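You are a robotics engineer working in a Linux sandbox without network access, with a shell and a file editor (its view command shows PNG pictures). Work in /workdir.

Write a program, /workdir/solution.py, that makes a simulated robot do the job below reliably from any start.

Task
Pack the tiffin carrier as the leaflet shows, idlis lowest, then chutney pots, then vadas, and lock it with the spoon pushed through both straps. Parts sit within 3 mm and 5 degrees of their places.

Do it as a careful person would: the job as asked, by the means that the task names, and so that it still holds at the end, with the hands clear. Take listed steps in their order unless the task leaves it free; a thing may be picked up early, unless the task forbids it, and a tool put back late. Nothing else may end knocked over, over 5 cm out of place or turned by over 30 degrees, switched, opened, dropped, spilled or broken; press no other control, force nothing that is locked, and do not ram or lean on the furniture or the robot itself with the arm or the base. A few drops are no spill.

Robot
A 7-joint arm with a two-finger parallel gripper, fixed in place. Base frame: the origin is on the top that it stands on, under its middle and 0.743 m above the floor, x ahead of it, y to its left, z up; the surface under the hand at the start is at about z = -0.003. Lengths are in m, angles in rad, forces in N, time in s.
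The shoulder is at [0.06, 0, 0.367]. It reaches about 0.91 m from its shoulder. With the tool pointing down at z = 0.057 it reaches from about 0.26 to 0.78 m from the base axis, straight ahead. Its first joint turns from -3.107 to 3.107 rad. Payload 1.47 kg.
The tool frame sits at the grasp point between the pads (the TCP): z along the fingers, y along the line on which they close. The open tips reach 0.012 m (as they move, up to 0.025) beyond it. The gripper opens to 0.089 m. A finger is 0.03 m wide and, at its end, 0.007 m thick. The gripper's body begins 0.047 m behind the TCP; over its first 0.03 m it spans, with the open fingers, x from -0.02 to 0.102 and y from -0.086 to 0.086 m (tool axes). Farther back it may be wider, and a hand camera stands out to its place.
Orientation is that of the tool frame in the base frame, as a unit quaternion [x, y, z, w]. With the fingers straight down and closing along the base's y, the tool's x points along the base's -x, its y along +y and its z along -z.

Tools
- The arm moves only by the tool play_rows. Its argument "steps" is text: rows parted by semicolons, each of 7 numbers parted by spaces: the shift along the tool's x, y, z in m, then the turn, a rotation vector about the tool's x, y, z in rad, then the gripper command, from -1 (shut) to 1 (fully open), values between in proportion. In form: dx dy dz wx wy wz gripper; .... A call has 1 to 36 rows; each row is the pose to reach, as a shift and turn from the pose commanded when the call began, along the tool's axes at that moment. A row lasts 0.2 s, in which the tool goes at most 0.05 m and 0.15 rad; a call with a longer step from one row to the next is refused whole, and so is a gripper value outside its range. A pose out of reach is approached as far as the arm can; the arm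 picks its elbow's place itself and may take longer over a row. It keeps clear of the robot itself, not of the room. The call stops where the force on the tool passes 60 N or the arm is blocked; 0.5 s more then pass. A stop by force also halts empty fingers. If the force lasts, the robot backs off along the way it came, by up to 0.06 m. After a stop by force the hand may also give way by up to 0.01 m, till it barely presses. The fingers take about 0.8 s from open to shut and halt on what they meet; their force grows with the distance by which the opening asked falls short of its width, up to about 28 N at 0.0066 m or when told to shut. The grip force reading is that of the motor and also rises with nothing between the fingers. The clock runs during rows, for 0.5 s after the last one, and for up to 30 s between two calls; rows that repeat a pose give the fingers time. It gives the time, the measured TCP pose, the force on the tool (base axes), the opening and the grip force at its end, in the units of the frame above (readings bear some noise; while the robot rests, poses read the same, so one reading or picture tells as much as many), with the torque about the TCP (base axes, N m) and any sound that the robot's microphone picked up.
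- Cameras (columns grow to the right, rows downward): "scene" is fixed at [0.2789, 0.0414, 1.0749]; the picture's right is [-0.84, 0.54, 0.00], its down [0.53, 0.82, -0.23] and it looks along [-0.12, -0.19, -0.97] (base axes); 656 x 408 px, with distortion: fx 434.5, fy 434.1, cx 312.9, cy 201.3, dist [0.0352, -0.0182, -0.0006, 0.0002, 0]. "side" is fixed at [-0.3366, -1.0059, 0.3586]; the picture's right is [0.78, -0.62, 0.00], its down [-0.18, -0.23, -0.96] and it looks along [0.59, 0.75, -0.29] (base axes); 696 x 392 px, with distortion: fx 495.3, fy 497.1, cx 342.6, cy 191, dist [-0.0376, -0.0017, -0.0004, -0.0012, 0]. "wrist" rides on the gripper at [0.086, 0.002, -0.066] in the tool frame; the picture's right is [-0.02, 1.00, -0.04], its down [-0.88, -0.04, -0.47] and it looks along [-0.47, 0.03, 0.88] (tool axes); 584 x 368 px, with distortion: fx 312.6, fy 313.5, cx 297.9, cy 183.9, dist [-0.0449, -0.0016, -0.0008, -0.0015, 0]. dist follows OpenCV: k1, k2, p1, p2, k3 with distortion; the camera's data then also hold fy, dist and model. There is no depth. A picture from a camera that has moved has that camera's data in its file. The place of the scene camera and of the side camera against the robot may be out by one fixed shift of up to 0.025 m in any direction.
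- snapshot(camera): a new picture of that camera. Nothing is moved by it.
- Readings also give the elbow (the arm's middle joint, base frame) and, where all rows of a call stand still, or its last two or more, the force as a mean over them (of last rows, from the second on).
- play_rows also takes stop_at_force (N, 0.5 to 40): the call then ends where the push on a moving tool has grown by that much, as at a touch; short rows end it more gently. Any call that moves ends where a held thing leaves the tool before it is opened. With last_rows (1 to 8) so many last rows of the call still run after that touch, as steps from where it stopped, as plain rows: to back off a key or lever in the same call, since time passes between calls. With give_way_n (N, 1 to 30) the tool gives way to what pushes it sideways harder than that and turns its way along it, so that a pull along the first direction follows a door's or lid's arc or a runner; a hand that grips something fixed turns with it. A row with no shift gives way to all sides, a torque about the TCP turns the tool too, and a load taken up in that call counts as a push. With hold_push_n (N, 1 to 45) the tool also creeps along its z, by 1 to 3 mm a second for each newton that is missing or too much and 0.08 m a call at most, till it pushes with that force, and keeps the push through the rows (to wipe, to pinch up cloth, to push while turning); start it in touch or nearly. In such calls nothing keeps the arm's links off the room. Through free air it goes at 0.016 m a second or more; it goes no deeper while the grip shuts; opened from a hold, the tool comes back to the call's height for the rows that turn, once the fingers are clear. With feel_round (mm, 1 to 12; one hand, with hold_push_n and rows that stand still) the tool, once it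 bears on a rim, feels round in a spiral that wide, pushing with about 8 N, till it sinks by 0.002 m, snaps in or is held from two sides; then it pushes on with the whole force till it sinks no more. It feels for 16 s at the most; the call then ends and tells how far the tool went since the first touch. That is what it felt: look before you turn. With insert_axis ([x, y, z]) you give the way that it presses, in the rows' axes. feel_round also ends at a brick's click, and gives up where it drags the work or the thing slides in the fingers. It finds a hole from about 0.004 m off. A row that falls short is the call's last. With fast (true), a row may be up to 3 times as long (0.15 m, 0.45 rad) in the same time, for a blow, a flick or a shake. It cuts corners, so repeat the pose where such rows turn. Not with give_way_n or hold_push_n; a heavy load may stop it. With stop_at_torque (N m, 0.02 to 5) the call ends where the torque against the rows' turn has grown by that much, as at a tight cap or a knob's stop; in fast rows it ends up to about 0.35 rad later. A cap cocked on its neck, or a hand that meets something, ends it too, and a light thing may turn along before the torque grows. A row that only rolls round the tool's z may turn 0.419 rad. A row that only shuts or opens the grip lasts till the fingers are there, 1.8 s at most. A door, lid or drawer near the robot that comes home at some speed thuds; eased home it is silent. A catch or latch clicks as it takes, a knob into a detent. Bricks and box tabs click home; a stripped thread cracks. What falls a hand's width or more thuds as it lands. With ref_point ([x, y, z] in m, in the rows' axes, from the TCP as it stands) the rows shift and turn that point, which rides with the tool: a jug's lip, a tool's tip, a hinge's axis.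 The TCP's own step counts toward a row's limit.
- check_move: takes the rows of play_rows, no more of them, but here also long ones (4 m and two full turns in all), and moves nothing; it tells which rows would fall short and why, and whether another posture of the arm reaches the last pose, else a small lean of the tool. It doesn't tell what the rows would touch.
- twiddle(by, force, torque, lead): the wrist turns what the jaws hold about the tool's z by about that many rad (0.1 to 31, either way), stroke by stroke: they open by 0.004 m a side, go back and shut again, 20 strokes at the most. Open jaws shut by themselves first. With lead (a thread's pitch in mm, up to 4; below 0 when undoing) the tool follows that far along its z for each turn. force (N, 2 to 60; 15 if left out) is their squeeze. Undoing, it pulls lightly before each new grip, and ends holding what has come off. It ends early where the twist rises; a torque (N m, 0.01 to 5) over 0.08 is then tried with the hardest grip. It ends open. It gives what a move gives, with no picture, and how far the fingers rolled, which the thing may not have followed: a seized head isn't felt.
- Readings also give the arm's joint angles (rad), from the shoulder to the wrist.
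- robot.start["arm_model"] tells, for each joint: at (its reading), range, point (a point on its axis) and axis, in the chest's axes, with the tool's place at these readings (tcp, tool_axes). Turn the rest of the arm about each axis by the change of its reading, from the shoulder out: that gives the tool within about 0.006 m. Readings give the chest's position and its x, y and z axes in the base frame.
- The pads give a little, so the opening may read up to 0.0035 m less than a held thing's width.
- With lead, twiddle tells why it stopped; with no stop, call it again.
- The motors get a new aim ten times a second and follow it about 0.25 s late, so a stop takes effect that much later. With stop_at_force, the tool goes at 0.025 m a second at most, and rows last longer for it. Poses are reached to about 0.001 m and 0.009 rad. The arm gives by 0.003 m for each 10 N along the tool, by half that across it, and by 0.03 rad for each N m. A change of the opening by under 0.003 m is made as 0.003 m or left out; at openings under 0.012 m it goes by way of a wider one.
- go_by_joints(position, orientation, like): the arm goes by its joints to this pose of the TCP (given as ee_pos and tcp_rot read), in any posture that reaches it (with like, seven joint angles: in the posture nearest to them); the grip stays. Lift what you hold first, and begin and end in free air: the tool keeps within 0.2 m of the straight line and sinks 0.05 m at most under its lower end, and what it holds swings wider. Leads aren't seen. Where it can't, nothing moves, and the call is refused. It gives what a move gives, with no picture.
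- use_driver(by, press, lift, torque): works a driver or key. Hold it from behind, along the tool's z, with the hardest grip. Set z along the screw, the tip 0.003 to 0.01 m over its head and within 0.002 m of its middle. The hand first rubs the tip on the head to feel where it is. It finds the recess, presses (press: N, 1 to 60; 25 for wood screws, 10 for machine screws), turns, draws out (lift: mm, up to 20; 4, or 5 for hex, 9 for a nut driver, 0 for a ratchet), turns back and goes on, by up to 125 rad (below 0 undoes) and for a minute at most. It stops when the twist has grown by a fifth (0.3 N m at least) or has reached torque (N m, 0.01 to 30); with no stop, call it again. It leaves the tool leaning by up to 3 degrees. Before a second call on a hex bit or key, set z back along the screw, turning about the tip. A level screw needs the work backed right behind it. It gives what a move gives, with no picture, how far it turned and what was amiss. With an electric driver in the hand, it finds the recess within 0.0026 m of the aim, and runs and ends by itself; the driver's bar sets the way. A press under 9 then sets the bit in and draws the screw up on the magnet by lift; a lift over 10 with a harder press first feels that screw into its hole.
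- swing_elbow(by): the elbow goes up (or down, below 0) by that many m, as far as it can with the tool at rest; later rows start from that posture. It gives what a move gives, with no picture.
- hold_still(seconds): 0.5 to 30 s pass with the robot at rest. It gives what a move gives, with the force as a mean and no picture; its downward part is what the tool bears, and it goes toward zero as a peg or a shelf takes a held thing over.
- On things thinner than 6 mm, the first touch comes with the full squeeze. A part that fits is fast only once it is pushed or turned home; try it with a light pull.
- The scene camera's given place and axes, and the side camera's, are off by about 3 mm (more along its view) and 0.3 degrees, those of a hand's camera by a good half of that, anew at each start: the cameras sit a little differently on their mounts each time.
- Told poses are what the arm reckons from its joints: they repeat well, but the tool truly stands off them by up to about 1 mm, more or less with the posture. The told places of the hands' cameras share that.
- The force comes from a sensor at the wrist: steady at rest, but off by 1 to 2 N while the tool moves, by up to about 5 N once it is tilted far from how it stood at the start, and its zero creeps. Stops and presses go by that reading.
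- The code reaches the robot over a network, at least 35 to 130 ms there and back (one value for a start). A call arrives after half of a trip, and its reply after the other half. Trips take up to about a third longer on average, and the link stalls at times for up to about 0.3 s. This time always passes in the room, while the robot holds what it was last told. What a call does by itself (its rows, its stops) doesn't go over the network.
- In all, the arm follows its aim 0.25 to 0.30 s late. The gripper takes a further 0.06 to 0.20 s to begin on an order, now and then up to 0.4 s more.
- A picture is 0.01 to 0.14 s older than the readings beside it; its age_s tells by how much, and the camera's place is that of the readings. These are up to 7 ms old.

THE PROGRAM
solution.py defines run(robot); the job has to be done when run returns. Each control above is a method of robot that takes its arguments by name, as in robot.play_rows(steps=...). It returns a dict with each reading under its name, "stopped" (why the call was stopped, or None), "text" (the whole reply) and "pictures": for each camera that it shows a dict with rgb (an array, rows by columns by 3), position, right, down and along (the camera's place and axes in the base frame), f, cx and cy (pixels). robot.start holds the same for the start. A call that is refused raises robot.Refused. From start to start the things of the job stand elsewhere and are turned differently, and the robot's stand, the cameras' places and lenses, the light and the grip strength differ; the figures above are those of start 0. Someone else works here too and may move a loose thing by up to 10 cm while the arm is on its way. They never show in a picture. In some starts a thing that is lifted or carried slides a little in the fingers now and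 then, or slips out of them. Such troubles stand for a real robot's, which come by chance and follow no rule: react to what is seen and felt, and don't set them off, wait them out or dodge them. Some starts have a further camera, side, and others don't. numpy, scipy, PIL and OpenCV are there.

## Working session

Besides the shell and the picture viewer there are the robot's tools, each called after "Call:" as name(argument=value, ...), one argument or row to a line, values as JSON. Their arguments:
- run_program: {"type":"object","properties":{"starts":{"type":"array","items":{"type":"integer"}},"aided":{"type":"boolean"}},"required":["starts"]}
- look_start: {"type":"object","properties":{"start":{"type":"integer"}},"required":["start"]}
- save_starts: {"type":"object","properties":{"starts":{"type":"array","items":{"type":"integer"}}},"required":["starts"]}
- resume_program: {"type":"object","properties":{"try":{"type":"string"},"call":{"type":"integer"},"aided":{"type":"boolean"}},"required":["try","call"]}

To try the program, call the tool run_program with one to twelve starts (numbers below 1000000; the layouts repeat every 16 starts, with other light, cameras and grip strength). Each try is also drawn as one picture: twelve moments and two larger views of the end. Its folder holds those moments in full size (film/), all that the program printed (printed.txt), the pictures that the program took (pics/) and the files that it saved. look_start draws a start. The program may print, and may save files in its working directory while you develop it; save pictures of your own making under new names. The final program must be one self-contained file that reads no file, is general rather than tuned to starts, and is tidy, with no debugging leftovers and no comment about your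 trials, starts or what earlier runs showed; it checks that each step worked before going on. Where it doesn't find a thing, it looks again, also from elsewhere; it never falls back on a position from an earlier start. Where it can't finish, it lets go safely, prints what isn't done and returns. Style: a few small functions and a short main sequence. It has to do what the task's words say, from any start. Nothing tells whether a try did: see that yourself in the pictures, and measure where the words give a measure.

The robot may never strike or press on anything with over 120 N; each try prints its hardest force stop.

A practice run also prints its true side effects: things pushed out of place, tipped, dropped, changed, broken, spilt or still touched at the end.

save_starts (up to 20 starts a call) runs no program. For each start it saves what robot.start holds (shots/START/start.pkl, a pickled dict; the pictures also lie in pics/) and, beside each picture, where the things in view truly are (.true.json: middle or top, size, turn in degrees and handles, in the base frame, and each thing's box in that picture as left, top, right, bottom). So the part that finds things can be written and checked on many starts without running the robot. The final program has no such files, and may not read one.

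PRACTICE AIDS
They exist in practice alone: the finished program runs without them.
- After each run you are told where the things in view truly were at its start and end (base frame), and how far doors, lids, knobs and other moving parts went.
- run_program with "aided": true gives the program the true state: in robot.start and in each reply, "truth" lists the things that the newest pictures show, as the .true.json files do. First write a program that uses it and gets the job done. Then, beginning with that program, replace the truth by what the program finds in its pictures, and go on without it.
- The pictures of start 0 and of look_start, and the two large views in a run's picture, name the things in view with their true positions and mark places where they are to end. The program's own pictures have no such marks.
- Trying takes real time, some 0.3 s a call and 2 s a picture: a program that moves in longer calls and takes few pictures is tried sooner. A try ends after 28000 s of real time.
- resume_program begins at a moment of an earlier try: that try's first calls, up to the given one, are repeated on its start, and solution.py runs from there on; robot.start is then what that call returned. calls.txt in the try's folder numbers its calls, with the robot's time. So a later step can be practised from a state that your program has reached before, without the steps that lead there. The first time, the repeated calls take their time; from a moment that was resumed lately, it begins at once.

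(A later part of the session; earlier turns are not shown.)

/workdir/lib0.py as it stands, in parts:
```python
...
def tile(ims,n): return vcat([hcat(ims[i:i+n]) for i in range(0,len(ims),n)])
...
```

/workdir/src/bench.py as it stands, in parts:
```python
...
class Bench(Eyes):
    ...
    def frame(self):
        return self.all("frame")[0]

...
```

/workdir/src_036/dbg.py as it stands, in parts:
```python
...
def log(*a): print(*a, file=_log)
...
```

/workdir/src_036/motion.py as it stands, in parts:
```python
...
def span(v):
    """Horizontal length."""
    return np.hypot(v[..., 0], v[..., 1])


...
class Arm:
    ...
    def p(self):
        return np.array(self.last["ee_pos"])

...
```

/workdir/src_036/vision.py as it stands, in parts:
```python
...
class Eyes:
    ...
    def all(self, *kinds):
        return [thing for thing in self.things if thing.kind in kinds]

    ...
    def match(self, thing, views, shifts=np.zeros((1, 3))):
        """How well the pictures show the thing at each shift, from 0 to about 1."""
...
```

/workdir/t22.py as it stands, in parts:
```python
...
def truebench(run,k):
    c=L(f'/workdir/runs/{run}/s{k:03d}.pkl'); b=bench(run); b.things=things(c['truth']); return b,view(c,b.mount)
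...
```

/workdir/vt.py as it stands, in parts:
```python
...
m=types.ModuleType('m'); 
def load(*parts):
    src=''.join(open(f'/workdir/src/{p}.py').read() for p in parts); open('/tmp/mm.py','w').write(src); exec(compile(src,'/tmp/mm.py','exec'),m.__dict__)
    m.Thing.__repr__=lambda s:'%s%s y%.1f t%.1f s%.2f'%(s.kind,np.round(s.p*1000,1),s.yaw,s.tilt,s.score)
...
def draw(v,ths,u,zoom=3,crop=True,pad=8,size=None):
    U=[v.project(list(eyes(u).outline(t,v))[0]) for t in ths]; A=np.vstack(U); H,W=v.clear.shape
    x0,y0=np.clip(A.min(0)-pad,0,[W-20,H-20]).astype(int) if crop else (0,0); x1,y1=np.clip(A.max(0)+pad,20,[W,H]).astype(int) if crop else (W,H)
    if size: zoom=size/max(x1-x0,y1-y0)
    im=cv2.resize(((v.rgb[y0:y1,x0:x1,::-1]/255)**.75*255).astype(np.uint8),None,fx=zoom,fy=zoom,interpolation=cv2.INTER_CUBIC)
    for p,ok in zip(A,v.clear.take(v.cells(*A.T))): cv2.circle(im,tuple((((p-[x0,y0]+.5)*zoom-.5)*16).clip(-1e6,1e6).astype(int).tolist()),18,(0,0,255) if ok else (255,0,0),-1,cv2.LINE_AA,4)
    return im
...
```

Call:
run_program(
  starts=[3,37,9,14,7,13,11],
  aided=true,
)

```text
start 3: the program ran to its end; ended at 1676 s after 1197 calls; force stops 0; side effects: none; picture: runs/037_start3/film.png
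truly, at the start (base frame, m): tiffin frame middle [0.252, 0.01, 0.089], turned -177.0 degrees; tiffin tin middle [0.202, 0.277, 0.023], turned -176.0 degrees; tiffin tin middle [0.343, 0.218, 0.023], turned -96.0 degrees; tiffin tin middle [0.399, 0.353, 0.023], turned 114.0 degrees; tiffin lid middle [0.259, 0.411, 0.014], turned 38.0 degrees; idli middle [0.413, -0.008, 0.005], turned 9.0 degrees; idli middle [0.234, -0.149, 0.01], turned 138.0 degrees; idli middle [0.363, -0.292, 0.01], turned 51.0 degrees; idli middle [0.215, -0.262, 0.01], turned -126.0 degrees; chutney pot middle [0.313, -0.175, 0.015], turned 50.0 degrees; chutney pot middle [0.359, -0.356, 0.015], turned 65.0 degrees; chutney pot middle [0.208, -0.326, 0.015], turned 43.0 degrees; vada middle [0.373, -0.197, 0.01], turned 177.0 degrees; vada middle [0.284, -0.266, 0.01], turned 169.0 degrees; vada middle [0.275, -0.329, 0.01], turned 3.0 degrees; tiffin handle middle [0.0, -0.292, 0.021], turned -104.0 degrees
truly, at the end (base frame, m): tiffin frame middle [0.249, 0.009, 0.089], turned -177.0 degrees; tiffin tin middle [0.249, 0.009, 0.11], turned -173.0 degrees; tiffin tin middle [0.249, 0.009, 0.067], turned -113.0 degrees; tiffin tin middle [0.248, 0.009, 0.024], turned 66.0 degrees; tiffin lid middle [0.249, 0.01, 0.144], turned -22.0 degrees; idli middle [0.275, -0.015, 0.016], turned 22.0 degrees; idli middle [0.221, 0.034, 0.016], turned 145.0 degrees; idli middle [0.224, -0.017, 0.016], turned -22.0 degrees; idli middle [0.273, 0.036, 0.016], turned -28.0 degrees; chutney pot middle [0.249, -0.024, 0.065], turned 118.0 degrees; chutney pot middle [0.277, 0.027, 0.065], turned 132.0 degrees; chutney pot middle [0.219, 0.025, 0.065], turned -112.0 degrees; vada middle [0.251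, -0.025, 0.103], turned -61.0 degrees; vada middle [0.277, 0.027, 0.103], turned -114.0 degrees; vada middle [0.219, 0.024, 0.103], turned 31.0 degrees; tiffin handle middle [0.248, 0.01, 0.185], turned 2.0 degrees
Starting over with the spoon: the spoon's tip misses the strap

start 37: the program ran to its end; ended at 2967 s after 2074 calls; force stops 0; side effects: none; picture: runs/037_start37/film.png
truly, at the start (base frame, m): tiffin frame middle [0.247, 0.013, 0.09], turned -174.0 degrees; tiffin tin middle [0.159, 0.361, 0.025], turned 156.0 degrees; tiffin tin middle [0.184, 0.216, 0.025], turned -79.0 degrees; tiffin tin middle [0.316, 0.374, 0.025], turned 59.0 degrees; tiffin lid middle [0.328, 0.223, 0.015], turned 124.0 degrees; idli middle [0.391, 0.019, 0.007], turned 109.0 degrees; idli middle [0.416, -0.323, 0.012], turned -36.0 degrees; idli middle [0.302, -0.17, 0.012], turned -135.0 degrees; idli middle [0.243, -0.176, 0.012], turned -143.0 degrees; chutney pot middle [0.373, -0.161, 0.017], turned 26.0 degrees; chutney pot middle [0.341, -0.228, 0.017], turned 77.0 degrees; chutney pot middle [0.339, -0.313, 0.017], turned 34.0 degrees; vada middle [0.275, -0.326, 0.012], turned -20.0 degrees; vada middle [0.412, -0.251, 0.012], turned 140.0 degrees; vada middle [0.257, -0.244, 0.012], turned -111.0 degrees; tiffin handle middle [0.2, -0.269, 0.027], turned 105.0 degrees
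truly, at the end (base frame, m): tiffin frame middle [0.256, 0.016, 0.09], turned -170.0 degrees; tiffin tin middle [0.256, 0.018, 0.068], turned 137.0 degrees; tiffin tin middle [0.257, 0.02, 0.114], turned -97.0 degrees; tiffin tin middle [0.255, 0.017, 0.026], turned 9.0 degrees; tiffin lid middle [0.255, 0.019, 0.147], turned 112.0 degrees; idli middle [0.285, -0.003, 0.018], turned 133.0 degrees; idli middle [0.236, -0.011, 0.018], turned -96.0 degrees; idli middle [0.275, 0.046, 0.018], turned -59.0 degrees; idli middle [0.226, 0.037, 0.018], turned -123.0 degrees; chutney pot middle [0.28, 0.039, 0.066], turned 76.0 degrees; chutney pot middle [0.225, 0.029, 0.066], turned 98.0 degrees; chutney pot middle [0.262, -0.014, 0.066], turned -5.0 degrees; vada middle [0.225, 0.027, 0.106], turned 11.0 degrees; vada middle [0.28, 0.039, 0.108], turned -168.0 degrees; vada middle [0.262, -0.014, 0.105], turned -146.0 degrees; tiffin handle middle [0.257, 0.014, 0.188], turned -170.0 degrees
Not done: the lid sits 5 mm from its place
Starting over with the spoon: the spoon's tip misses the strap
Starting over with the spoon: the way is out of reach
Starting over with the spoon: the spoon is not where it was
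Starting over with the spoon: the spoon is not where it was
Starting over with the spoon: the spoon's tip misses the strap
Starting over with the spoon: the way is out of reach
Stopped, as the spoon does not get into place. Not packed: spoon

start 9: the program ran to its end; ended at 1473 s after 1079 calls; force stops 0; side effects: none; picture: runs/037_start9/film.png
truly, at the start (base frame, m): tiffin frame middle [0.343, -0.365, 0.081], turned 130.0 degrees; tiffin tin middle [0.253, -0.614, 0.025], turned -70.0 degrees; tiffin tin middle [0.422, -0.743, 0.025], turned 160.0 degrees; tiffin tin middle [0.418, -0.602, 0.025], turned 132.0 degrees; tiffin lid middle [0.292, -0.758, 0.017], turned 60.0 degrees; idli middle [0.313, -0.068, 0.013], turned -102.0 degrees; idli middle [0.358, 0.014, 0.013], turned 68.0 degrees; idli middle [0.43, -0.114, 0.013], turned -106.0 degrees; idli middle [0.432, -0.179, 0.013], turned 152.0 degrees; chutney pot middle [0.444, -0.061, 0.017], turned -46.0 degrees; chutney pot middle [0.456, 0.009, 0.017], turned 38.0 degrees; chutney pot middle [0.29, -0.169, 0.017], turned -154.0 degrees; vada middle [0.346, -0.162, 0.013], turned 69.0 degrees; vada middle [0.368, -0.073, 0.013], turned -106.0 degrees; vada middle [0.294, 0.006, 0.013], turned -153.0 degrees; tiffin handle middle [0.13, -0.638, 0.022], turned 91.0 degrees
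truly, at the end (base frame, m): tiffin frame middle [0.343, -0.365, 0.081], turned 130.0 degrees; tiffin tin middle [0.343, -0.365, 0.025], turned -50.0 degrees; tiffin tin middle [0.343, -0.365, 0.099], turned -137.0 degrees; tiffin tin middle [0.343, -0.364, 0.062], turned 144.0 degrees; tiffin lid middle [0.343, -0.365, 0.128], turned 80.0 degrees; idli middle [0.346, -0.334, 0.018], turned -176.0 degrees; idli middle [0.312, -0.363, 0.018], turned -32.0 degrees; idli middle [0.373, -0.368, 0.018], turned -145.0 degrees; idli middle [0.342, -0.396, 0.018], turned 143.0 degrees; chutney pot middle [0.37, -0.374, 0.06], turned -65.0 degrees; chutney pot middle [0.338, -0.337, 0.06], turned 139.0 degrees; chutney pot middle [0.321, -0.384, 0.06], turned -145.0 degrees; vada middle [0.337, -0.338, 0.092], turned 85.0 degrees; vada middle [0.37, -0.376, 0.092], turned -120.0 degrees; vada middle [0.321, -0.385, 0.092], turned 67.0 degrees; tiffin handle middle [0.343, -0.366, 0.164], turned 131.0 degrees
Starting over with the spoon: the way is out of reach
Starting over with the spoon: the spoon is not where it was
Starting over with the spoon: the spoon is not where it was
Starting over with the spoon: something is in the way of the spoon
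Starting over with the spoon: something is in the way of the spoon
Starting over with the spoon: the spoon is not where it was
Stopped, as the spoon does not get into place. Not packed: spoon

start 14: the program ran to its end; ended at 1745 s after 1270 calls; force stops 0; side effects: none; picture: runs/037_start14/film.png
truly, at the start (base frame, m): tiffin frame middle [0.414, 0.197, 0.076], turned -111.0 degrees; tiffin tin middle [0.608, 0.541, 0.019], turned -80.0 degrees; tiffin tin middle [0.655, 0.32, 0.019], turned -59.0 degrees; tiffin tin middle [0.735, 0.442, 0.019], turned 1.0 degrees; tiffin lid middle [0.512, 0.41, 0.01], turned -69.0 degrees; idli middle [0.554, 0.094, 0.002], turned -164.0 degrees; idli middle [0.433, -0.082, 0.006], turned -21.0 degrees; idli middle [0.331, -0.165, 0.006], turned -34.0 degrees; idli middle [0.328, 0.009, 0.006], turned -106.0 degrees; chutney pot middle [0.355, -0.219, 0.011], turned 151.0 degrees; chutney pot middle [0.25, -0.153, 0.011], turned -169.0 degrees; chutney pot middle [0.359, -0.109, 0.011], turned -119.0 degrees; vada middle [0.481, 0.036, 0.002], turned 171.0 degrees; vada middle [0.399, -0.167, 0.006], turned -40.0 degrees; vada middle [0.289, -0.084, 0.006], turned 66.0 degrees; tiffin handle middle [0.244, -0.051, 0.02], turned 65.0 degrees
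truly, at the end (base frame, m): tiffin frame middle [0.414, 0.197, 0.076], turned -110.0 degrees; tiffin tin middle [0.414, 0.198, 0.056], turned -109.0 degrees; tiffin tin middle [0.413, 0.198, 0.018], turned -49.0 degrees; tiffin tin middle [0.414, 0.198, 0.095], turned -12.0 degrees; tiffin lid middle [0.415, 0.199, 0.125], turned -79.0 degrees; idli middle [0.427, 0.17, 0.011], turned 116.0 degrees; idli middle [0.443, 0.213, 0.011], turned 28.0 degrees; idli middle [0.402, 0.227, 0.011], turned 155.0 degrees; idli middle [0.386, 0.184, 0.011], turned -7.0 degrees; chutney pot middle [0.437, 0.216, 0.055], turned -123.0 degrees; chutney pot middle [0.386, 0.209, 0.055], turned -150.0 degrees; chutney pot middle [0.42, 0.17, 0.055], turned 176.0 degrees; vada middle [0.419, 0.169, 0.088], turned 79.0 degrees; vada middle [0.438, 0.217, 0.088], turned 34.0 degrees; vada middle [0.387, 0.209, 0.088], turned 70.0 degrees; tiffin handle middle [0.414, 0.198, 0.161], turned -110.0 degrees

start 7: the program ran to its end; ended at 2252 s after 1706 calls; force stops 0; side effects: none; picture: runs/037_start7/film.png
truly, at the start (base frame, m): tiffin frame middle [0.495, -0.213, 0.08], turned -164.0 degrees; tiffin tin middle [0.825, -0.075, 0.022], turned -11.0 degrees; tiffin tin middle [0.693, -0.097, 0.022], turned -73.0 degrees; tiffin tin middle [0.847, -0.224, 0.022], turned -32.0 degrees; tiffin lid middle [0.695, -0.23, 0.013], turned -137.0 degrees; idli middle [0.415, -0.355, 0.005], turned 1.0 degrees; idli middle [0.218, -0.244, 0.009], turned -106.0 degrees; idli middle [0.189, -0.375, 0.009], turned -142.0 degrees; idli middle [0.302, -0.22, 0.009], turned 1.0 degrees; chutney pot middle [0.27, -0.357, 0.014], turned -86.0 degrees; chutney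 pot middle [0.278, -0.287, 0.014], turned -123.0 degrees; chutney pot middle [0.2, -0.296, 0.014], turned 93.0 degrees; vada middle [0.114, -0.372, 0.009], turned -114.0 degrees; vada middle [0.129, -0.231, 0.009], turned -100.0 degrees; vada middle [0.134, -0.291, 0.009], turned 11.0 degrees; tiffin handle middle [0.205, -0.177, 0.023], turned 3.0 degrees
truly, at the end (base frame, m): tiffin frame middle [0.495, -0.213, 0.08], turned -164.0 degrees; tiffin tin middle [0.495, -0.213, 0.06], turned -84.0 degrees; tiffin tin middle [0.495, -0.214, 0.021], turned -86.0 degrees; tiffin tin middle [0.495, -0.212, 0.099], turned -58.0 degrees; tiffin lid middle [0.495, -0.212, 0.129], turned -141.0 degrees; idli middle [0.479, -0.242, 0.015], turned -78.0 degrees; idli middle [0.468, -0.198, 0.015], turned -35.0 degrees; idli middle [0.528, -0.228, 0.015], turned -92.0 degrees; idli middle [0.511, -0.185, 0.015], turned 67.0 degrees; chutney pot middle [0.474, -0.234, 0.058], turned -165.0 degrees; chutney pot middle [0.524, -0.22, 0.058], turned -72.0 degrees; chutney pot middle [0.487, -0.184, 0.058], turned 85.0 degrees; vada middle [0.486, -0.184, 0.092], turned 132.0 degrees; vada middle [0.524, -0.22, 0.092], turned 106.0 degrees; vada middle [0.473, -0.235, 0.092], turned -28.0 degrees; tiffin handle middle [0.495, -0.213, 0.166], turned 16.0 degrees
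Not done: the idli sits 4 mm from its place
Not done: the idli sits 6 mm from its place

start 13: the program ran to its end; ended at 2935 s after 2085 calls; force stops 0; side effects: none; picture: runs/037_start13/film.png
truly, at the start (base frame, m): tiffin frame middle [0.408, -0.023, 0.077], turned 95.0 degrees; tiffin tin middle [0.214, -0.097, 0.018], turned -103.0 degrees; tiffin tin middle [0.328, -0.202, 0.018], turned -151.0 degrees; tiffin tin middle [0.228, -0.293, 0.018], turned 148.0 degrees; tiffin lid middle [0.123, -0.206, 0.009], turned 87.0 degrees; idli middle [0.72, 0.09, 0.005], turned -12.0 degrees; idli middle [0.632, 0.035, 0.005], turned -160.0 degrees; idli middle [0.673, 0.214, 0.005], turned -74.0 degrees; idli middle [0.721, 0.241, 0.005], turned -110.0 degrees; chutney pot middle [0.608, 0.181, 0.01], turned -178.0 degrees; chutney pot middle [0.566, 0.138, 0.01], turned -69.0 degrees; chutney pot middle [0.797, 0.128, 0.01], turned 50.0 degrees; vada middle [0.507, -0.166, 0.001], turned -171.0 degrees; vada middle [0.663, 0.136, 0.005], turned -48.0 degrees; vada middle [0.734, 0.165, 0.005], turned 179.0 degrees; tiffin handle middle [0.735, 0.037, 0.019], turned -151.0 degrees
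truly, at the end (base frame, m): tiffin frame middle [0.408, -0.025, 0.077], turned 97.0 degrees; tiffin tin middle [0.41, -0.026, 0.096], turned 176.0 degrees; tiffin tin middle [0.41, -0.026, 0.057], turned -153.0 degrees; tiffin tin middle [0.41, -0.026, 0.018], turned 164.0 degrees; tiffin lid middle [0.41, -0.026, 0.127], turned 175.0 degrees; idli middle [0.435, -0.045, 0.011], turned -69.0 degrees; idli middle [0.431, 0.002, 0.011], turned -104.0 degrees; idli middle [0.385, -0.006, 0.011], turned -27.0 degrees; idli middle [0.39, -0.051, 0.011], turned 145.0 degrees; chutney pot middle [0.379, -0.03, 0.055], turned 170.0 degrees; chutney pot middle [0.422, 0.002, 0.055], turned -12.0 degrees; chutney pot middle [0.429, -0.05, 0.055], turned -7.0 degrees; vada middle [0.428, -0.049, 0.089], turned 152.0 degrees; vada middle [0.381, -0.029, 0.089], turned -54.0 degrees; vada middle [0.422, 0.001, 0.089], turned -120.0 degrees; tiffin handle middle [0.408, -0.025, 0.164], turned 97.0 degrees
Starting over with the idli: the idli is not where it was
Not done: the spoon sits 4 mm from its place

start 11: the program ran to its end; ended at 1492 s after 1079 calls; force stops 0; side effects: none; picture: runs/037_start11/film.png
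truly, at the start (base frame, m): tiffin frame middle [0.295, 0.092, 0.085], turned 140.0 degrees; tiffin tin middle [0.359, 0.344, 0.024], turned -1.0 degrees; tiffin tin middle [0.21, 0.348, 0.024], turned 171.0 degrees; tiffin tin middle [0.362, 0.497, 0.024], turned 74.0 degrees; tiffin lid middle [0.207, 0.499, 0.015], turned -85.0 degrees; idli middle [0.258, -0.305, 0.011], turned -105.0 degrees; idli middle [0.383, -0.184, 0.011], turned 110.0 degrees; idli middle [0.266, -0.134, 0.011], turned -64.0 degrees; idli middle [0.407, -0.243, 0.011], turned -98.0 degrees; chutney pot middle [0.406, -0.117, 0.016], turned 121.0 degrees; chutney pot middle [0.258, -0.21, 0.016], turned 79.0 degrees; chutney pot middle [0.386, -0.318, 0.016], turned 112.0 degrees; vada middle [0.321, -0.15, 0.011], turned -13.0 degrees; vada middle [0.329, -0.212, 0.011], turned 119.0 degrees; vada middle [0.324, -0.273, 0.011], turned 158.0 degrees; tiffin handle middle [0.206, -0.208, 0.026], turned 88.0 degrees
truly, at the end (base frame, m): tiffin frame middle [0.295, 0.092, 0.085], turned 140.0 degrees; tiffin tin middle [0.296, 0.092, 0.024], turned -82.0 degrees; tiffin tin middle [0.296, 0.092, 0.064], turned 70.0 degrees; tiffin tin middle [0.296, 0.093, 0.105], turned 27.0 degrees; tiffin lid middle [0.295, 0.092, 0.136], turned -125.0 degrees; idli middle [0.262, 0.09, 0.017], turned 120.0 degrees; idli middle [0.328, 0.095, 0.017], turned 101.0 degrees; idli middle [0.293, 0.125, 0.017], turned -138.0 degrees; idli middle [0.297, 0.058, 0.017], turned -144.0 degrees; chutney pot middle [0.305, 0.063, 0.062], turned 75.0 degrees; chutney pot middle [0.315, 0.116, 0.062], turned 173.0 degrees; chutney pot middle [0.264, 0.098, 0.062], turned -39.0 degrees; vada middle [0.317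, 0.117, 0.098], turned 67.0 degrees; vada middle [0.266, 0.099, 0.098], turned -27.0 degrees; vada middle [0.308, 0.065, 0.098], turned 137.0 degrees; tiffin handle middle [0.296, 0.092, 0.175], turned 140.0 degrees
```

```bash
cd /workdir && ./rs 037; ./fin 037; for s in 3 37 9 14 7 13 11; do echo $s $(grep -E "^seat" runs/037_start$s/log.txt | awk '{print $2}') $(grep "^stock frame" runs/037_start$s/log.txt | grep -o "ERR.*") $(tail -1 runs/037_start$s/log.txt); done
```

```text
3: t1.6/1.0 > t1.0/0.3 i1.5/0.9 i1.4/2.1 i1.5/1.9 > i1.6/2.8 i0.8/1.5 > i0.7/1.5 > i1.0/1.5 ~ t0.9/0.5 p0.8/1.2 p0.3/0.3 p1.2/0.9 t1.5/1.2 > t1.0/0.7 v0.6/0.3 v0.9/1.2 v1.4/1.6 ~ l0.3/1.4 h2.4/0.2 > h1.6/1.4 > h0.7/0.2 ! s7.4 > s1.4
7: t1.0/1.0 i0.7/0.7 ~ i4.9/4.6 > i4.2/3.6 > i3.9/3.6 > i3.3/2.7 > i3.0/2.7 > i3.4/2.6 > i2.9/2.6 i0.5/0.6 > i0.4/0.6 > i0.2/0.6 > i0.4/0.6 > i0.4/0.6 > i0.3/1.0 > i0.3/1.0 > i0.4/1.0 > i0.4/1.0 i0.4/0.6 > i0.6/0.6 > i0.6/0.6 > i0.5/0.6 > i0.5/0.6 > i0.8/1.5 > i0.5/1.5 > i0.7/1.5 > i0.5/1.5 > i0.6/1.5 > i0.9/1.5 t0.5/0.5 p0.7/0.9 p0.7/0.8 p0.7/1.6 t1.5/1.7 > t1.6/1.3 > t1.4/1.3 > t1.3/1.3 v1.6/1.3 v0.7/0.3 v0.8/0.8 l0.8/1.0 h0.2/0.2 s2.1
9: t0.7/0.7 i0.5/0.6 i0.8/0.9 i0.7/0.9 i2.1/1.8 > i1.7/2.3 t0.7/1.2 p0.3/0.9 p0.7/0.4 p0.3/0.5 t1.2/1.3 v0.8/0.4 v0.5/0.4 v2.3/1.9 > v0.4/0.5 l1.5/1.0 > l0.6/0.2 h0.7/1.0 ! ! ! ! ! !
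11: t1.2/1.4 i0.7/0.9 i1.1/1.1 i0.9/1.1 i3.5/3.5 > i0.9/0.9 ~ t1.4/1.4 p1.0/1.6 p0.6/0.8 p0.7/0.3 ~ t2.5/1.1 > t2.2/0.5 > t1.7/1.1 > t1.6/1.1 > t1.5/1.1 ~ v0.7/0.7 v0.7/0.7 v0.5/1.1 l3.1/3.0 > l0.7/0.3 ~ h0.5/1.0 s3.9
13: t1.4/1.0 > t1.6/1.0 > t1.5/1.0 > t1.7/1.0 > t1.6/1.0 i2.1/2.4 > i2.2/2.4 > i2.5/2.4 > i1.5/1.5 i3.9/3.1 > i0.4/1.1 > i0.2/0.9 i2.8/2.9 > i0.5/1.3 > i0.3/1.3 > i0.4/1.3 ! i6.2/5.4 > i2.5/2.3 > i0.6/1.0 t2.3/2.0 > t0.7/1.0 p2.2/2.1 > p1.1/1.4 p2.8/3.2 > p0.9/1.2 p3.2/2.6 > p0.9/0.9 t1.4/2.0 > t0.4/1.0 v2.6/2.1 > v0.6/1.5 v2.0/2.1 > v1.4/1.3 v3.1/2.7 > v0.4/1.6 ~ l2.4/2.2 > l2.2/2.2 > l2.2/2.2 > l1.9/2.2 > l1.6/1.4 h1.4/0.5 > h1.3/0.5 ~ ~ ~ ~ ~ s6.9 > s5.7 > s5.3 > s5.3 > s5.0
14: ~ t1.8/1.0 > t0.5/1.0 i0.5/0.5 i5.2/5.0 > i2.8/2.4 > i1.3/1.3 i3.3/3.8 > i3.3/2.9 > i2.7/2.9 > i1.5/2.0 > i1.4/2.0 > i1.5/2.0 i2.5/2.8 > i1.2/1.5 t3.2/3.2 > t1.0/1.0 p1.5/1.3 ~ p0.5/1.2 p0.3/0.6 t2.6/2.4 > t2.3/2.4 > t0.7/0.8 v0.6/0.2 v0.9/1.7 ~ v0.6/1.2 ~ l1.3/2.3 h0.4/1.4 ~ s2.7
37: t0.7/1.0 i0.2/0.9 i0.5/0.9 i2.0/2.4 > i2.7/2.4 > i2.6/2.4 > i0.7/1.1 i9.9/10.0 > i6.0/7.3 > i0.2/1.7 > i0.1/1.7 > i0.2/1.7 > i0.2/1.7 > i0.2/1.7 t2.6/2.0 > t1.3/1.0 p1.6/2.0 p0.6/0.5 p0.9/0.9 ~ t3.4/6.3 > > t3.5/6.3 > > t3.1/6.3 > > t2.8/6.3 > > t2.9/6.3 v1.7/2.4 > > v1.7/2.4 > > v1.9/2.4 > > v2.1/2.4 > > v1.6/2.4 v0.5/1.3 v4.4/5.5 > v0.2/3.7 > > v0.2/3.7 l5.1/5.7 > > l4.8/4.8 > > l4.7/4.8 > > l4.6/4.8 > > l4.8/4.8 h1.1/1.5 ~ ~ ~ ! ! ! ! ~ ! !
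3: t1.0 i1.0 i2.1 i1.5 i0.9 t0.5 p0.2 p0.8 p1.8 t0.7 v0.3 v0.3 v0.6 l1.0 h1.6
7: t1.0 i1.5 i5.2 i1.0 i1.3 t0.5 p0.6 p0.3 p0.4 t1.3 v1.4 v0.6 v1.0 l1.3 h0.7
9: t0.2 i0.6 i0.7 i0.9 i1.8 t1.0 p0.9 p0.4 p0.6 t0.3 v1.2 v1.7 v1.6 l0.2 h1.3
11: t1.0 i0.9 i1.3 i0.1 i0.9 t1.0 p0.7 p0.8 p0.3 t1.5 v2.4 v3.3 v2.3 l0.3 h1.2
13: t2.3 i1.8 i3.6 i2.7 i2.1 t2.3 p2.9 p2.4 p1.7 t2.3 v2.0 v3.0 v3.2 l2.3 h0.5
14: t1.4 i1.6 i2.7 i2.0 i0.6 t1.0 p2.4 p0.9 p2.0 t1.3 v1.3 v1.8 v2.1 l2.5 h1.1
37: t1.4 i1.7 i1.4 i1.9 i1.2 t2.1 p2.2 p1.7 p2.7 t5.0t3 v4.9t3 v2.4t3 v3.0t3 l4.0t3 h3.4t3
3 2.1 2.1 1.8 0.8 1.3 ERR [-0.3 -0.4 -0.7] tilt0 dyaw0.1 cpu 75.94059741699999
37 2.2 2.1 4.9 4.4 4.5 2.4 4.8 3.3 4.5 3.9 5.0 4.9 5.0 3.1 7.8 8.3 7.9 7.6 7.9 7.1 7.7 8.0 8.2 7.6 8.3 6.3 8.3 25.2 25.0 4.2 ERR [ 0.6 -0.1 -0.6] tilt0 dyaw0.4 cpu 98.104456015
9 1.9 1.9 2.2 1.0 0.8 ERR [ 0.3 -0.7 -0.6] tilt0 dyaw0.5 cpu 81.46031315299999
14 2.8 5.3 1.7 1.8 0.8 1.0 ERR [ 0.3 0.1 -0.2] tilt0 dyaw0.0 cpu 66.981864688
7 2.1 3.9 1.8 1.7 -0.1 0.9 ERR [-0.4 -0.3 0.4] tilt0 dyaw0.3 cpu 70.368523817
13 1.9 2.1 2.0 3.3 4.8 1.2 3.2 2.7 7.2 3.2 7.5 3.1 6.1 6.8 6.8 6.2 23.7 23.4 1.3 ERR [ 0.2 -1.3 -2.3] tilt0 dyaw-0.1 cpu 85.298777372
11 2.0 2.2 1.6 2.8 2.7 0.2 1.0 ERR [ 0.1 -0.3 -0. ] tilt0 dyaw-0.4 cpu 60.998997964000004
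```

```bash
cd /workdir && cat > tl <<'E'
#!/usr/bin/env python3
# tl RUN_startN [from to]: how the frame and tins truly moved (xy mm against frame, yaw)
import sys,glob,pickle,numpy as np
last=None; a,b=map(int,(sys.argv+[0,9999])[2:4])
for f in sorted(glob.glob(f'/workdir/runs/{sys.argv[1]}/s[0-9]*.pkl')):
    c=pickle.load(open(f,'rb')); T=c['truth'] or []; F=[q for q in T if 'frame' in q['name']]
    if not F or not a<=c['call']<=b: continue
    o=np.array(F[0]['centre']); P=sorted([q for q in T if q['name'].split()[-1] in('tin','lid') and np.hypot(*(q['centre']-o)[:2])<.02 and q['centre'][2]<.16],key=lambda q:q['centre'][2])
    s='F%d,%d,%d '%(*np.round(o[:2]*1000),F[0]['yaw'])+' '.join('(%d,%d)%d%s'%(*np.round((q['centre']-o)[:2]*1000),q['yaw'],'t%d'%q['tilt'] if q['tilt'] else '') for q in P)
    if s!=last: print('#%d'%c['call'],f[-7:-4],s)
    last=s
E
chmod +x tl; ./tl 037_start11 600 1100; grep -n "^PLAN lid" -B2 runs/037_start11/log.txt | head -3
```

```text
#626 070 F295,92,140 (1,0)-82 (0,0)70 (0,-1)27
#855 092 F295,92,140 (1,0)-82 (1,0)70 (2,1)27 (3,0)-125
#887 093 F295,92,140 (1,0)-82 (1,0)70 (1,1)27 (0,0)-125
1143-RESULT vada seen [ 0.5  0.1 -0. ] 0.5 TRUE [1.  0.1 0.5] 1.1 tilt0
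1144-STATE 806
1145:PLAN lid[207.1 500.3   1. ] y-0.0 t0.0 s0.34 c0.2 [-0.      0.      0.0131  0.      0.0322] [250.      0.014  60.      0.   ]
```

```bash
cd /workdir && H=1 W=130 ./lg 037_start11 824 856 | grep -v "hold.*g3" ; ./sh1 037_start11 88 92 93
```

```text
 #825 play 4 [295. 92.1 249.9] y-160.5 l-0.1 F [0.0, -0.5, -1.3] g32.0/27.7 
 #826 play 1 [295.3 91.6 240.9] y-160.5 l-0.1 F [0.3, -0.3, -1.2] g32.0/28.0 
 #828 snap s091
track lid[294.6 91.8 203.6] y-50.5 t0.1 s0.46 by [-1. -0.3 0.2] ERR [-2.4 -1.2 -0.4] was0.39 +0
shows 0.30 ERR [-0.2 -0.1 -0.5] dyaw-0.4
 #829 play 4 [293.8 91.9 221.5] y-160.4 l-0.1 F [0.2, -0.5, -1.2] g32.0/27.7 
 #831 play 1 [294.1 91.7 226.6] y-160.4 l-0.1 F [-0.1, -0.6, -1.7] g32.0/28.3 
 #832 play 1 [294.7 93. 226.4] y-160.4 l-0.1 F [0.2, -0.5, -1.5] g32.0/27.7 
 #833 play 15 @3 [294.6 92.2 168.3] y-160.4 l-0.1 F [-0.1, -0.4, -1.2] g32.0/28.2 
 #834 play 9 @5 [294.7 92.1 161.6] y-160.4 l-0.1 F [0.0, -0.5, -0.2] g32.0/27.7 TOUCH8
seat 2.8 [0.1 -0.5 0.8]
 #836 play 1 [294.8 92.7 166.9] y-160.4 l-0.1 F [0.0, -0.4, -1.3] g32.0/27.7 
 #837 play 1 [292.8 93.4 166.4] y-155.3 l-0.1 F [0.3, -0.4, -1.3] g32.0/28.0 
 #838 play 8 @5 [293.2 93.5 161.5] y-155.5 l-0.1 F [0.1, -0.5, -0.1] g32.0/28.1 TOUCH8
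seat 2.7 [0. -0.6 0.7]
 #840 play 1 [293.1 93.5 167.] y-155.5 l-0.1 F [0.0, -0.5, -1.4] g32.0/27.7 
 #841 play 1 [295.9 92.1 167.3] y-150.7 l-0.1 F [-0.1, -0.5, -1.5] g32.0/28.0 
 #842 play 8 @5 [295.9 91.2 159.] y-150.3 l-0.1 F [-0.7, -0.6, 2.3] g32.0/27.9 
seat 0.2 [-0.6 -0.7 3.4]
 #845 play 1 [295.7 90.5 157.8] y-150.3 l0.1 F [0.01, -0.49, 0.11] g43.9/0.0 
 #846 hold [295.7 90.6 157.8] y-150.3 l0.1 F [0.18, -0.36, -0.55] g43.9/0.0 
 #847 play 4 [295.6 91.1 187.4] y-150.3 l0.1 F [0.0, -0.6, -0.5] g43.9/0.1 
 #848 play 3 [295.3 90.6 250.] y-150.3 l0.1 F [0.2, -0.5, -0.6] g43.9/0.1 
 #849 play 1 [295.2 90.7 250.2] y-150.3 l0.1 F [0.15, -0.5, -0.51] g88.8/0.1 
 pose c0.2 294 [0.055 0. 0.2605 18. 0.089]
 #850 play 4 [321.4 100.9 330.2] y-150.3 l0.1 F [-0.1, -0.5, -0.4] g88.8/0.1 
 #851 go_b [311.5 148.3 329.4] y73.4 l18.2 F [-0.4, -0.9, -0.2] g88.8/0.1 
 #853 play 3 [311.4 148.1 268.8] y73.5 l18.1 F [0.5, -0.6, -0.5] g88.8/0.0 
 #854 hold [311.2 148.1 268.9] y73.5 l18.1 F [0.16, -0.46, -0.46] g88.8/0.0 
 #855 snap s092
track frame[294.9 91.8 -3.5] y139.6 s0.25 by [0.1 -0. 0.] ERR [-0.1 -0.2 -0.5] dyaw-0.4 was0.25 +14
track frame[294.8 91.9 -3.5] y139.7 s0.31 by [-0.1 0. 0.] ERR [-0.2 -0.1 -0.5] dyaw-0.3 was0.29 +0
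track tin[297.3 92. 80.8] y-50.3 s0.23 by [1.9 -1.1 0.] ERR [0.3 -1. -1.2] was0.14 +0
track lid[297.8 92.7 121.3] y-40.4 s0.52 by [1.3 1.2 -0.] ERR [-0.2 0.7 -0.7] was0.27 +0
RESULT lid seen [3. 0.8 -0.] 3.1 TRUE [3. 0. 0.3] 3.0
NUDGE lid [-3. -0.8 0.]
 pose c0.2 240.0 [0. 0. 0.0282 0. 0.]
 #856 play 1 [311.2 148.1 268.8] y73.5 l18.1 F [0.18, -0.46, -0.49] g0.0/20.0 
#806 [ 0.295  0.092 -0.003] 140.0 t[1, 0, 4] t[0, 0, 44] t[0, -1, 85]
#855 [ 0.295  0.092 -0.003] 140.0 t[1, 0, 4] t[1, 0, 44] t[2, 1, 85] l[3, 0, 125]
#887 [ 0.295  0.092 -0.003] 140.0 t[1, 0, 4] t[1, 0, 44] t[1, 1, 85] l[0, 0, 125]
```

```bash
cd /workdir && cat fd; cat t23.py; cat t22.py
```

```text
#!/usr/bin/env python3
# fd RUN kind [n]: food placements and nudges
import sys,glob,re
for d in sorted(glob.glob(f'/workdir/runs/{sys.argv[1]}'),key=lambda s:int(s.split('start')[1])):
    for seg in [s for s in open(d+'/log.txt').read().split('\nPLAN ')[1:] if s.startswith(sys.argv[2])][:int((sys.argv+[9])[3])]:
        L=seg.split('\n'); x=re.search(r' c(\S+) \[(.*?)\] \[(.*?)\]',L[0]); g=list(map(float,x[2].split())); h=list(map(float,x[3].split())); o=['c%s a%.0f l%.0f y%.0f d%.0f'%(x[1],g[0]*1000,g[3],h[2],h[3]*1000)]
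        for l in L:
            if l[:4] in('SLID','LOW ','FELL','NUDG','TROU'): o.append(l[:60].replace('ERR ','').replace(' tilt0','').replace(sys.argv[2],''))
            if l.startswith('RESULT'): o.append(re.sub(r'RESULT \w+ seen \[.*?\] ','R',l).replace('TRUE ','').replace(' tilt0',''))
        print(re.sub(' +',' ',' '.join([d.split('start')[1],re.search(r'#\d+',seg)[0],' '.join(o[:9])])).replace('[ ','[').replace(' ]',']'))
# accuracy of frame / tin / food fits in the high views
from t22 import *
rng=np.random.default_rng(0)
def highs(pat,every=1):
    for d in sorted(glob.glob(f'runs/{pat}')):
        run=d[5:]; n=0; seen=set()
        for f in sorted(glob.glob(d+'/s[0-9]*.pkl')):
            c=L(f)
            if c['gap']>.08 and .235<c['ee'][2]<.265 and c['truth'] and any('frame' in q['name'] for q in c['truth']):
                fr=[q for q in c['truth'] if 'frame' in q['name']][0]
                key=(tuple(np.round(c['rot'],1)),sum(np.hypot(*np.subtract(q['centre'],fr['centre'])[:2])<.05 for q in c['truth']),max(q['centre'][2] for q in c['truth'] if 'tin' in q['name'])//.02)
                if key not in seen: seen.add(key); yield run,int(f[-7:-4])
if __name__=='__main__':
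  R={}
  for run,k in highs(sys.argv[1]):
    b,v=truebench(run,k); f=b.frame; ins=[t for t in b.things if m.span(t.p-f.p)<.05]; lev=int(round((max(t.p[2] for t in ins if t.kind in('tin','lid'))-f.p[2])/b.scale/40))
    both=all(v.shows(b.place(f,[x,0,175]),-.004) for x in (-66,66))
    for t in ins:
        if t.kind in m.ROUND and t.p[2]-f.p[2]<lev*40*b.scale or t.kind=='frame' and not both: continue
        p,A=t.p,t.axes; t.put(p+rng.normal(0,.0007,3)*m.FLAT,m.turn(t.yaw+rng.normal(0,1)))
        b.track(t,[v],.003,0)
        if t.kind=='idli': b.fit_crease(t,v)
        R.setdefault((t.kind,lev),[]).append([*((t.p-p)@f.axes)[:2]*1000,m.wrap(t.yaw-m.heading(A[:,0]))*(t.kind not in m.ROUND),t.score]); t.put(p,A)
  for key in sorted(R):
    E=np.array(R[key]); print(key,len(E),'rms',np.sqrt((E[:,:3]**2).mean(0)),'max',abs(E[:,:3]).max(0),'score',E[:,3].min().round(2),np.median(E[:,3]).round(2))
# overlays of the TRUE frame (or kind K): t22.py run:snaps
from t11 import *
def truebench(run,k):
    c=L(f'/workdir/runs/{run}/s{k:03d}.pkl'); b=bench(run); b.things=things(c['truth']); return b,view(c,b.mount)
if __name__=='__main__':
    ims=[]
    for a in sys.argv[1:]:
        run,ks=a.split(':')
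        for k in map(int,ks.split(',')):
            b,v=truebench(run,k); ims.append(draw(v,b.all(os.environ.get('K','frame')),b,size=int(os.environ.get('S',420)),pad=20))
    cv2.imwrite('/tmp/a.png',tile(ims,int(os.environ.get('N',3))))
```

```bash
cd /workdir && cat t11.py | head -50; cat > ve <<'E'
#!/usr/bin/env python3
# ve RUN: vision errors of the last track before each RESULT (relative to the frame's error), and in-hand errors
import sys,glob,re,numpy as np
R={}
for d in sorted(glob.glob(f'/workdir/runs/{sys.argv[1]}*')):
    last={}; lev=0; st=d.split('start')[1]; prev=None
    for l in open(d+'/log.txt'):
        if ' snap ' in l: k=l.split()[-1][1:]
        if l.startswith('PLAN tin'): lev+=1
        g=re.match(r'(track|crease) (\w+).*ERR \[(.*?)\]',l)
        if g: last[g[2]]=np.array(g[3].split(),float); prev=g[2]
        if l.startswith('shows') and prev and prev!='frame': R.setdefault('hand '+prev,[]).append((np.hypot(*last[prev][:2]),st+':'+k))
        if l.startswith(('LOST','PLAN')): prev=None
        g=re.match(r'(RESULT|AGAIN) (\w+)',l)
        if g and g[2] in last and g[2]!='spoon':
            R.setdefault(g[2]+(str(lev) if g[2]=='tin' else ''),[]).append((np.hypot(*(last[g[2]]-last['frame'])[:2]),st+':'+k)); R.setdefault('frame',[]).append((np.hypot(*last['frame'][:2]),st+':'+k))
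for k in sorted(R):
    e=np.array([r[0] for r in R[k]]); print(k,len(e),'rms %.2f'%np.sqrt((e**2).mean()),*['%.1f@%s'%r for r in sorted(set(R[k]))[::-1][:5]])
E
chmod +x ve; ./ve 037
```

```text
from vt import *
def state(run,call):
    f=max((int(re.search(r'state(\d+)',f)[1]),f) for f in glob.glob(f'/workdir/runs/{run}/state*.pkl') if int(re.search(r"state(\d+)",f)[1])<=max(call,60))[1]
    d=L(f); b=bench(run)
    def th(q): t=m.Thing('x',m.UP); vars(t).update(q); return t
    b.things=[th(q) for q in d['things']]; b.packed=[b.things[i] for i in d['packed']]; b.mount,b.scale,b.table=d['mount'],d['scale'],d['table']; return b
def moment(run,k):
    c=L(f'/workdir/runs/{run}/s{k:03d}.pkl'); b=state(run,c['call']); v=view(c,b.mount); shown=[]
    for kk,t,_ in tracks(run):
        if kk==k:
            near=[o for o in b.all(t.kind) if np.linalg.norm(o.p-t.p)<.015]
            if near: near[0].p,near[0].axes=t.p,t.axes; t=near[0]
            else: b.things.append(t)
            shown.append(t)
    return b,v,shown
if __name__=='__main__':
    ims=[]; crop=os.environ.get('CROP')
    for a in sys.argv[1:]:
        run,ks=a.split(':')
        for k in map(int,ks.split(',')):
            b,v,shown=moment(run,k); shown=shown or b.things
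            ims.append(draw(v,shown[-1:] if crop=='l' else shown[:1],b,size=400,pad=25) if crop else draw(v,shown,b,float(os.environ.get('Z',1)),False))
    cv2.imwrite('/tmp/a.png',tile(ims,int(os.environ.get('N',3))))
frame 426 rms 0.59 1.7@13:124 1.5@13:117 1.4@13:118 1.4@13:123 1.4@13:116
hand handle 8 rms 1.36 2.0@3:095 1.9@37:120 1.7@37:122 1.1@14:104 1.1@9:095
hand idli 28 rms 1.41 3.1@9:022 2.7@37:022 2.6@3:023 2.5@7:048 2.4@14:042
hand lid 9 rms 1.49 2.7@11:091 2.5@37:108 1.3@3:091 1.3@37:106 1.1@13:114
hand pot 21 rms 1.14 2.0@37:061 1.9@13:080 1.7@7:081 1.7@13:073 1.6@3:049
hand tin 22 rms 1.36 3.4@14:050 2.5@14:074 2.2@7:065 1.6@9:065 1.6@3:045
hand vada 21 rms 1.09 2.1@9:069 1.5@9:081 1.5@3:073 1.5@11:079 1.5@11:085
handle 10 rms 1.27 2.4@3:096 2.2@37:123 1.4@13:123 1.2@13:124 0.7@14:105
idli 245 rms 0.73 2.3@3:041 2.1@13:041 1.7@13:032 1.6@13:056 1.6@13:043
lid 17 rms 0.58 1.1@3:092 1.0@14:101 0.8@11:092 0.7@37:117 0.7@11:093
pot 48 rms 0.49 1.0@13:083 1.0@13:084 0.9@13:069 0.7@3:064 0.7@13:070
tin1 13 rms 0.78 1.2@37:013 1.1@14:014 1.0@3:014 1.0@3:013 0.9@14:013
tin2 10 rms 0.52 0.8@3:046 0.8@37:051 0.6@14:052 0.5@7:066 0.5@14:051
tin3 22 rms 1.67 2.7@11:068 2.7@37:079 2.5@37:078 2.4@11:069 2.3@37:075
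vada 61 rms 0.77 1.6@37:088 1.4@13:110 1.3@37:087 1.2@13:110 1.2@37:103
```

```bash
cd /workdir && cat vt.py | head -60; cat > t25.py <<'E'
# true top tin overlays
from t22 import *
ims=[]
for a in sys.argv[1:]:
    run,k=a.split(':'); b,v=truebench(run,int(k)); t=max([t for t in b.all('tin') if m.span(t.p-b.frame.p)<.02],key=lambda t:t.p[2])
    ims.append(draw(v,[t],b,size=640,pad=14)); ims.append(draw(v,[t],b,size=640,pad=14,dots=False) if 0 else None)
cv2.imwrite('/tmp/a.png',tile([i for i in ims if i is not None],2))
E
python3 t25.py 037_start11:68 037_start7:84
```

```text
import sys,types,time,os
from lib0 import *
m=types.ModuleType('m'); 
def load(*parts):
    src=''.join(open(f'/workdir/src/{p}.py').read() for p in parts); open('/tmp/mm.py','w').write(src); exec(compile(src,'/tmp/mm.py','exec'),m.__dict__)
    m.Thing.__repr__=lambda s:'%s%s y%.1f t%.1f s%.2f'%(s.kind,np.round(s.p*1000,1),s.yaw,s.tilt,s.score)
load('motion','shapes','vision','bench'); m.log=m.true_of=lambda *a:None
np.set_printoptions(precision=2,suppress=True,linewidth=170)
def view(c,mount=np.zeros(6)):
    a=types.SimpleNamespace(p=np.array(c['ee']),axes=Rot.from_quat(c['rot']).as_matrix(),gap=c['gap']); v=m.View(c,a,mount); v.c=c; v.arm=a; return v
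def things(T): return [m.Thing(t['name'].split()[-1],[*t['centre'][:2],t['foot_top_z'][0]],t['yaw']) for t in T]
def survey(r,idx=None):
    mt=np.load(f'/tmp/ba{r}.npy'); C=[L(f) for f in sorted(glob.glob(f'/workdir/runs/007_start{r}/s[0-9]*.pkl'))]
    T=truth(r); u=[t for t in T if 'frame' in t['name']][0]['size'][2]/175
    return [view(c,mt) for i,c in enumerate(C) if idx is None or i in idx],things(T),u
def draw(v,ths,u,zoom=3,crop=True,pad=8,size=None):
    U=[v.project(list(eyes(u).outline(t,v))[0]) for t in ths]; A=np.vstack(U); H,W=v.clear.shape
    x0,y0=np.clip(A.min(0)-pad,0,[W-20,H-20]).astype(int) if crop else (0,0); x1,y1=np.clip(A.max(0)+pad,20,[W,H]).astype(int) if crop else (W,H)
    if size: zoom=size/max(x1-x0,y1-y0)
    im=cv2.resize(((v.rgb[y0:y1,x0:x1,::-1]/255)**.75*255).astype(np.uint8),None,fx=zoom,fy=zoom,interpolation=cv2.INTER_CUBIC)
    for p,ok in zip(A,v.clear.take(v.cells(*A.T))): cv2.circle(im,tuple((((p-[x0,y0]+.5)*zoom-.5)*16).clip(-1e6,1e6).astype(int).tolist()),18,(0,0,255) if ok else (255,0,0),-1,cv2.LINE_AA,4)
    return im
def eyes(u):
    if not np.isscalar(u): return u
    e=m.Eyes(None); e.scale=u; return e
def vortho(v,o,a,b,ur,vr,res,grid=.02,gamma=.8):
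    c=dict(v.c); A=np.linalg.inv(v.lens)@v.matrix; c.update(position=v.p,right=A[0],down=A[1],along=A[2]); return ortho(c,o,a,b,ur,vr,res,grid,gamma)
def bench(run):
    d=L(f'/workdir/runs/{run}/bench.pkl'); st=L(f'/workdir/runs/{run}/start.pkl'); b=m.Bench(m.Arm(types.SimpleNamespace(start=st)))
    def th(q): t=m.Thing('x',m.UP); vars(t).update(q); return t
    b.things=[th(q) for q in d['things']]; b.trays=[[th(q) for q in t] for t in d['trays']]; b.scale,b.mount,b.table=d['scale'],d['mount'],d['table']; return b
def pics(run,mount,idx): return [view(L(f'/workdir/runs/{run}/s{i:03d}.pkl'),mount) for i in idx]
def errs(b,T):
    TT=things(T); out=[]
    for k in m.COUNTS:
        E=[min((t.p-q.p for q in TT if q.kind==k),key=np.linalg.norm)*1000 for t in b.all(k) if k!='spoon']
        out.append('%s %.2f'%(k,min([t.score for t in b.all(k)]+[9]))+(' %.1f/%+.1f'%(m.span(np.array(E)).max(),np.mean(E,0)[2]) if E else ''))
    f=[t for t in T if 'frame' in t['name']][0]
    return '; '.join(out)+' | sc%.3f tb%+.1f'%(b.scale/f['size'][2]*175,(b.table-f['foot_top_z'][0])*1000)
import re
def tracks(run):
    "list of (snap index, Thing, step index)"
    out=[]; k=None; step=-1
    for l in open(f'/workdir/runs/{run}/log.txt'):
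        if ' snap ' in l: k=int(l.split()[-1][1:])
        if l.startswith('PLAN'): step+=1
        g=re.match(r'(track|LOST) (\w+)\[([^]]*)\] y(\S+)',l)
        if g: out.append((k,m.Thing(g[2],np.array(g[3].split(),float)/1000,float(g[4])),step))
    return out
```

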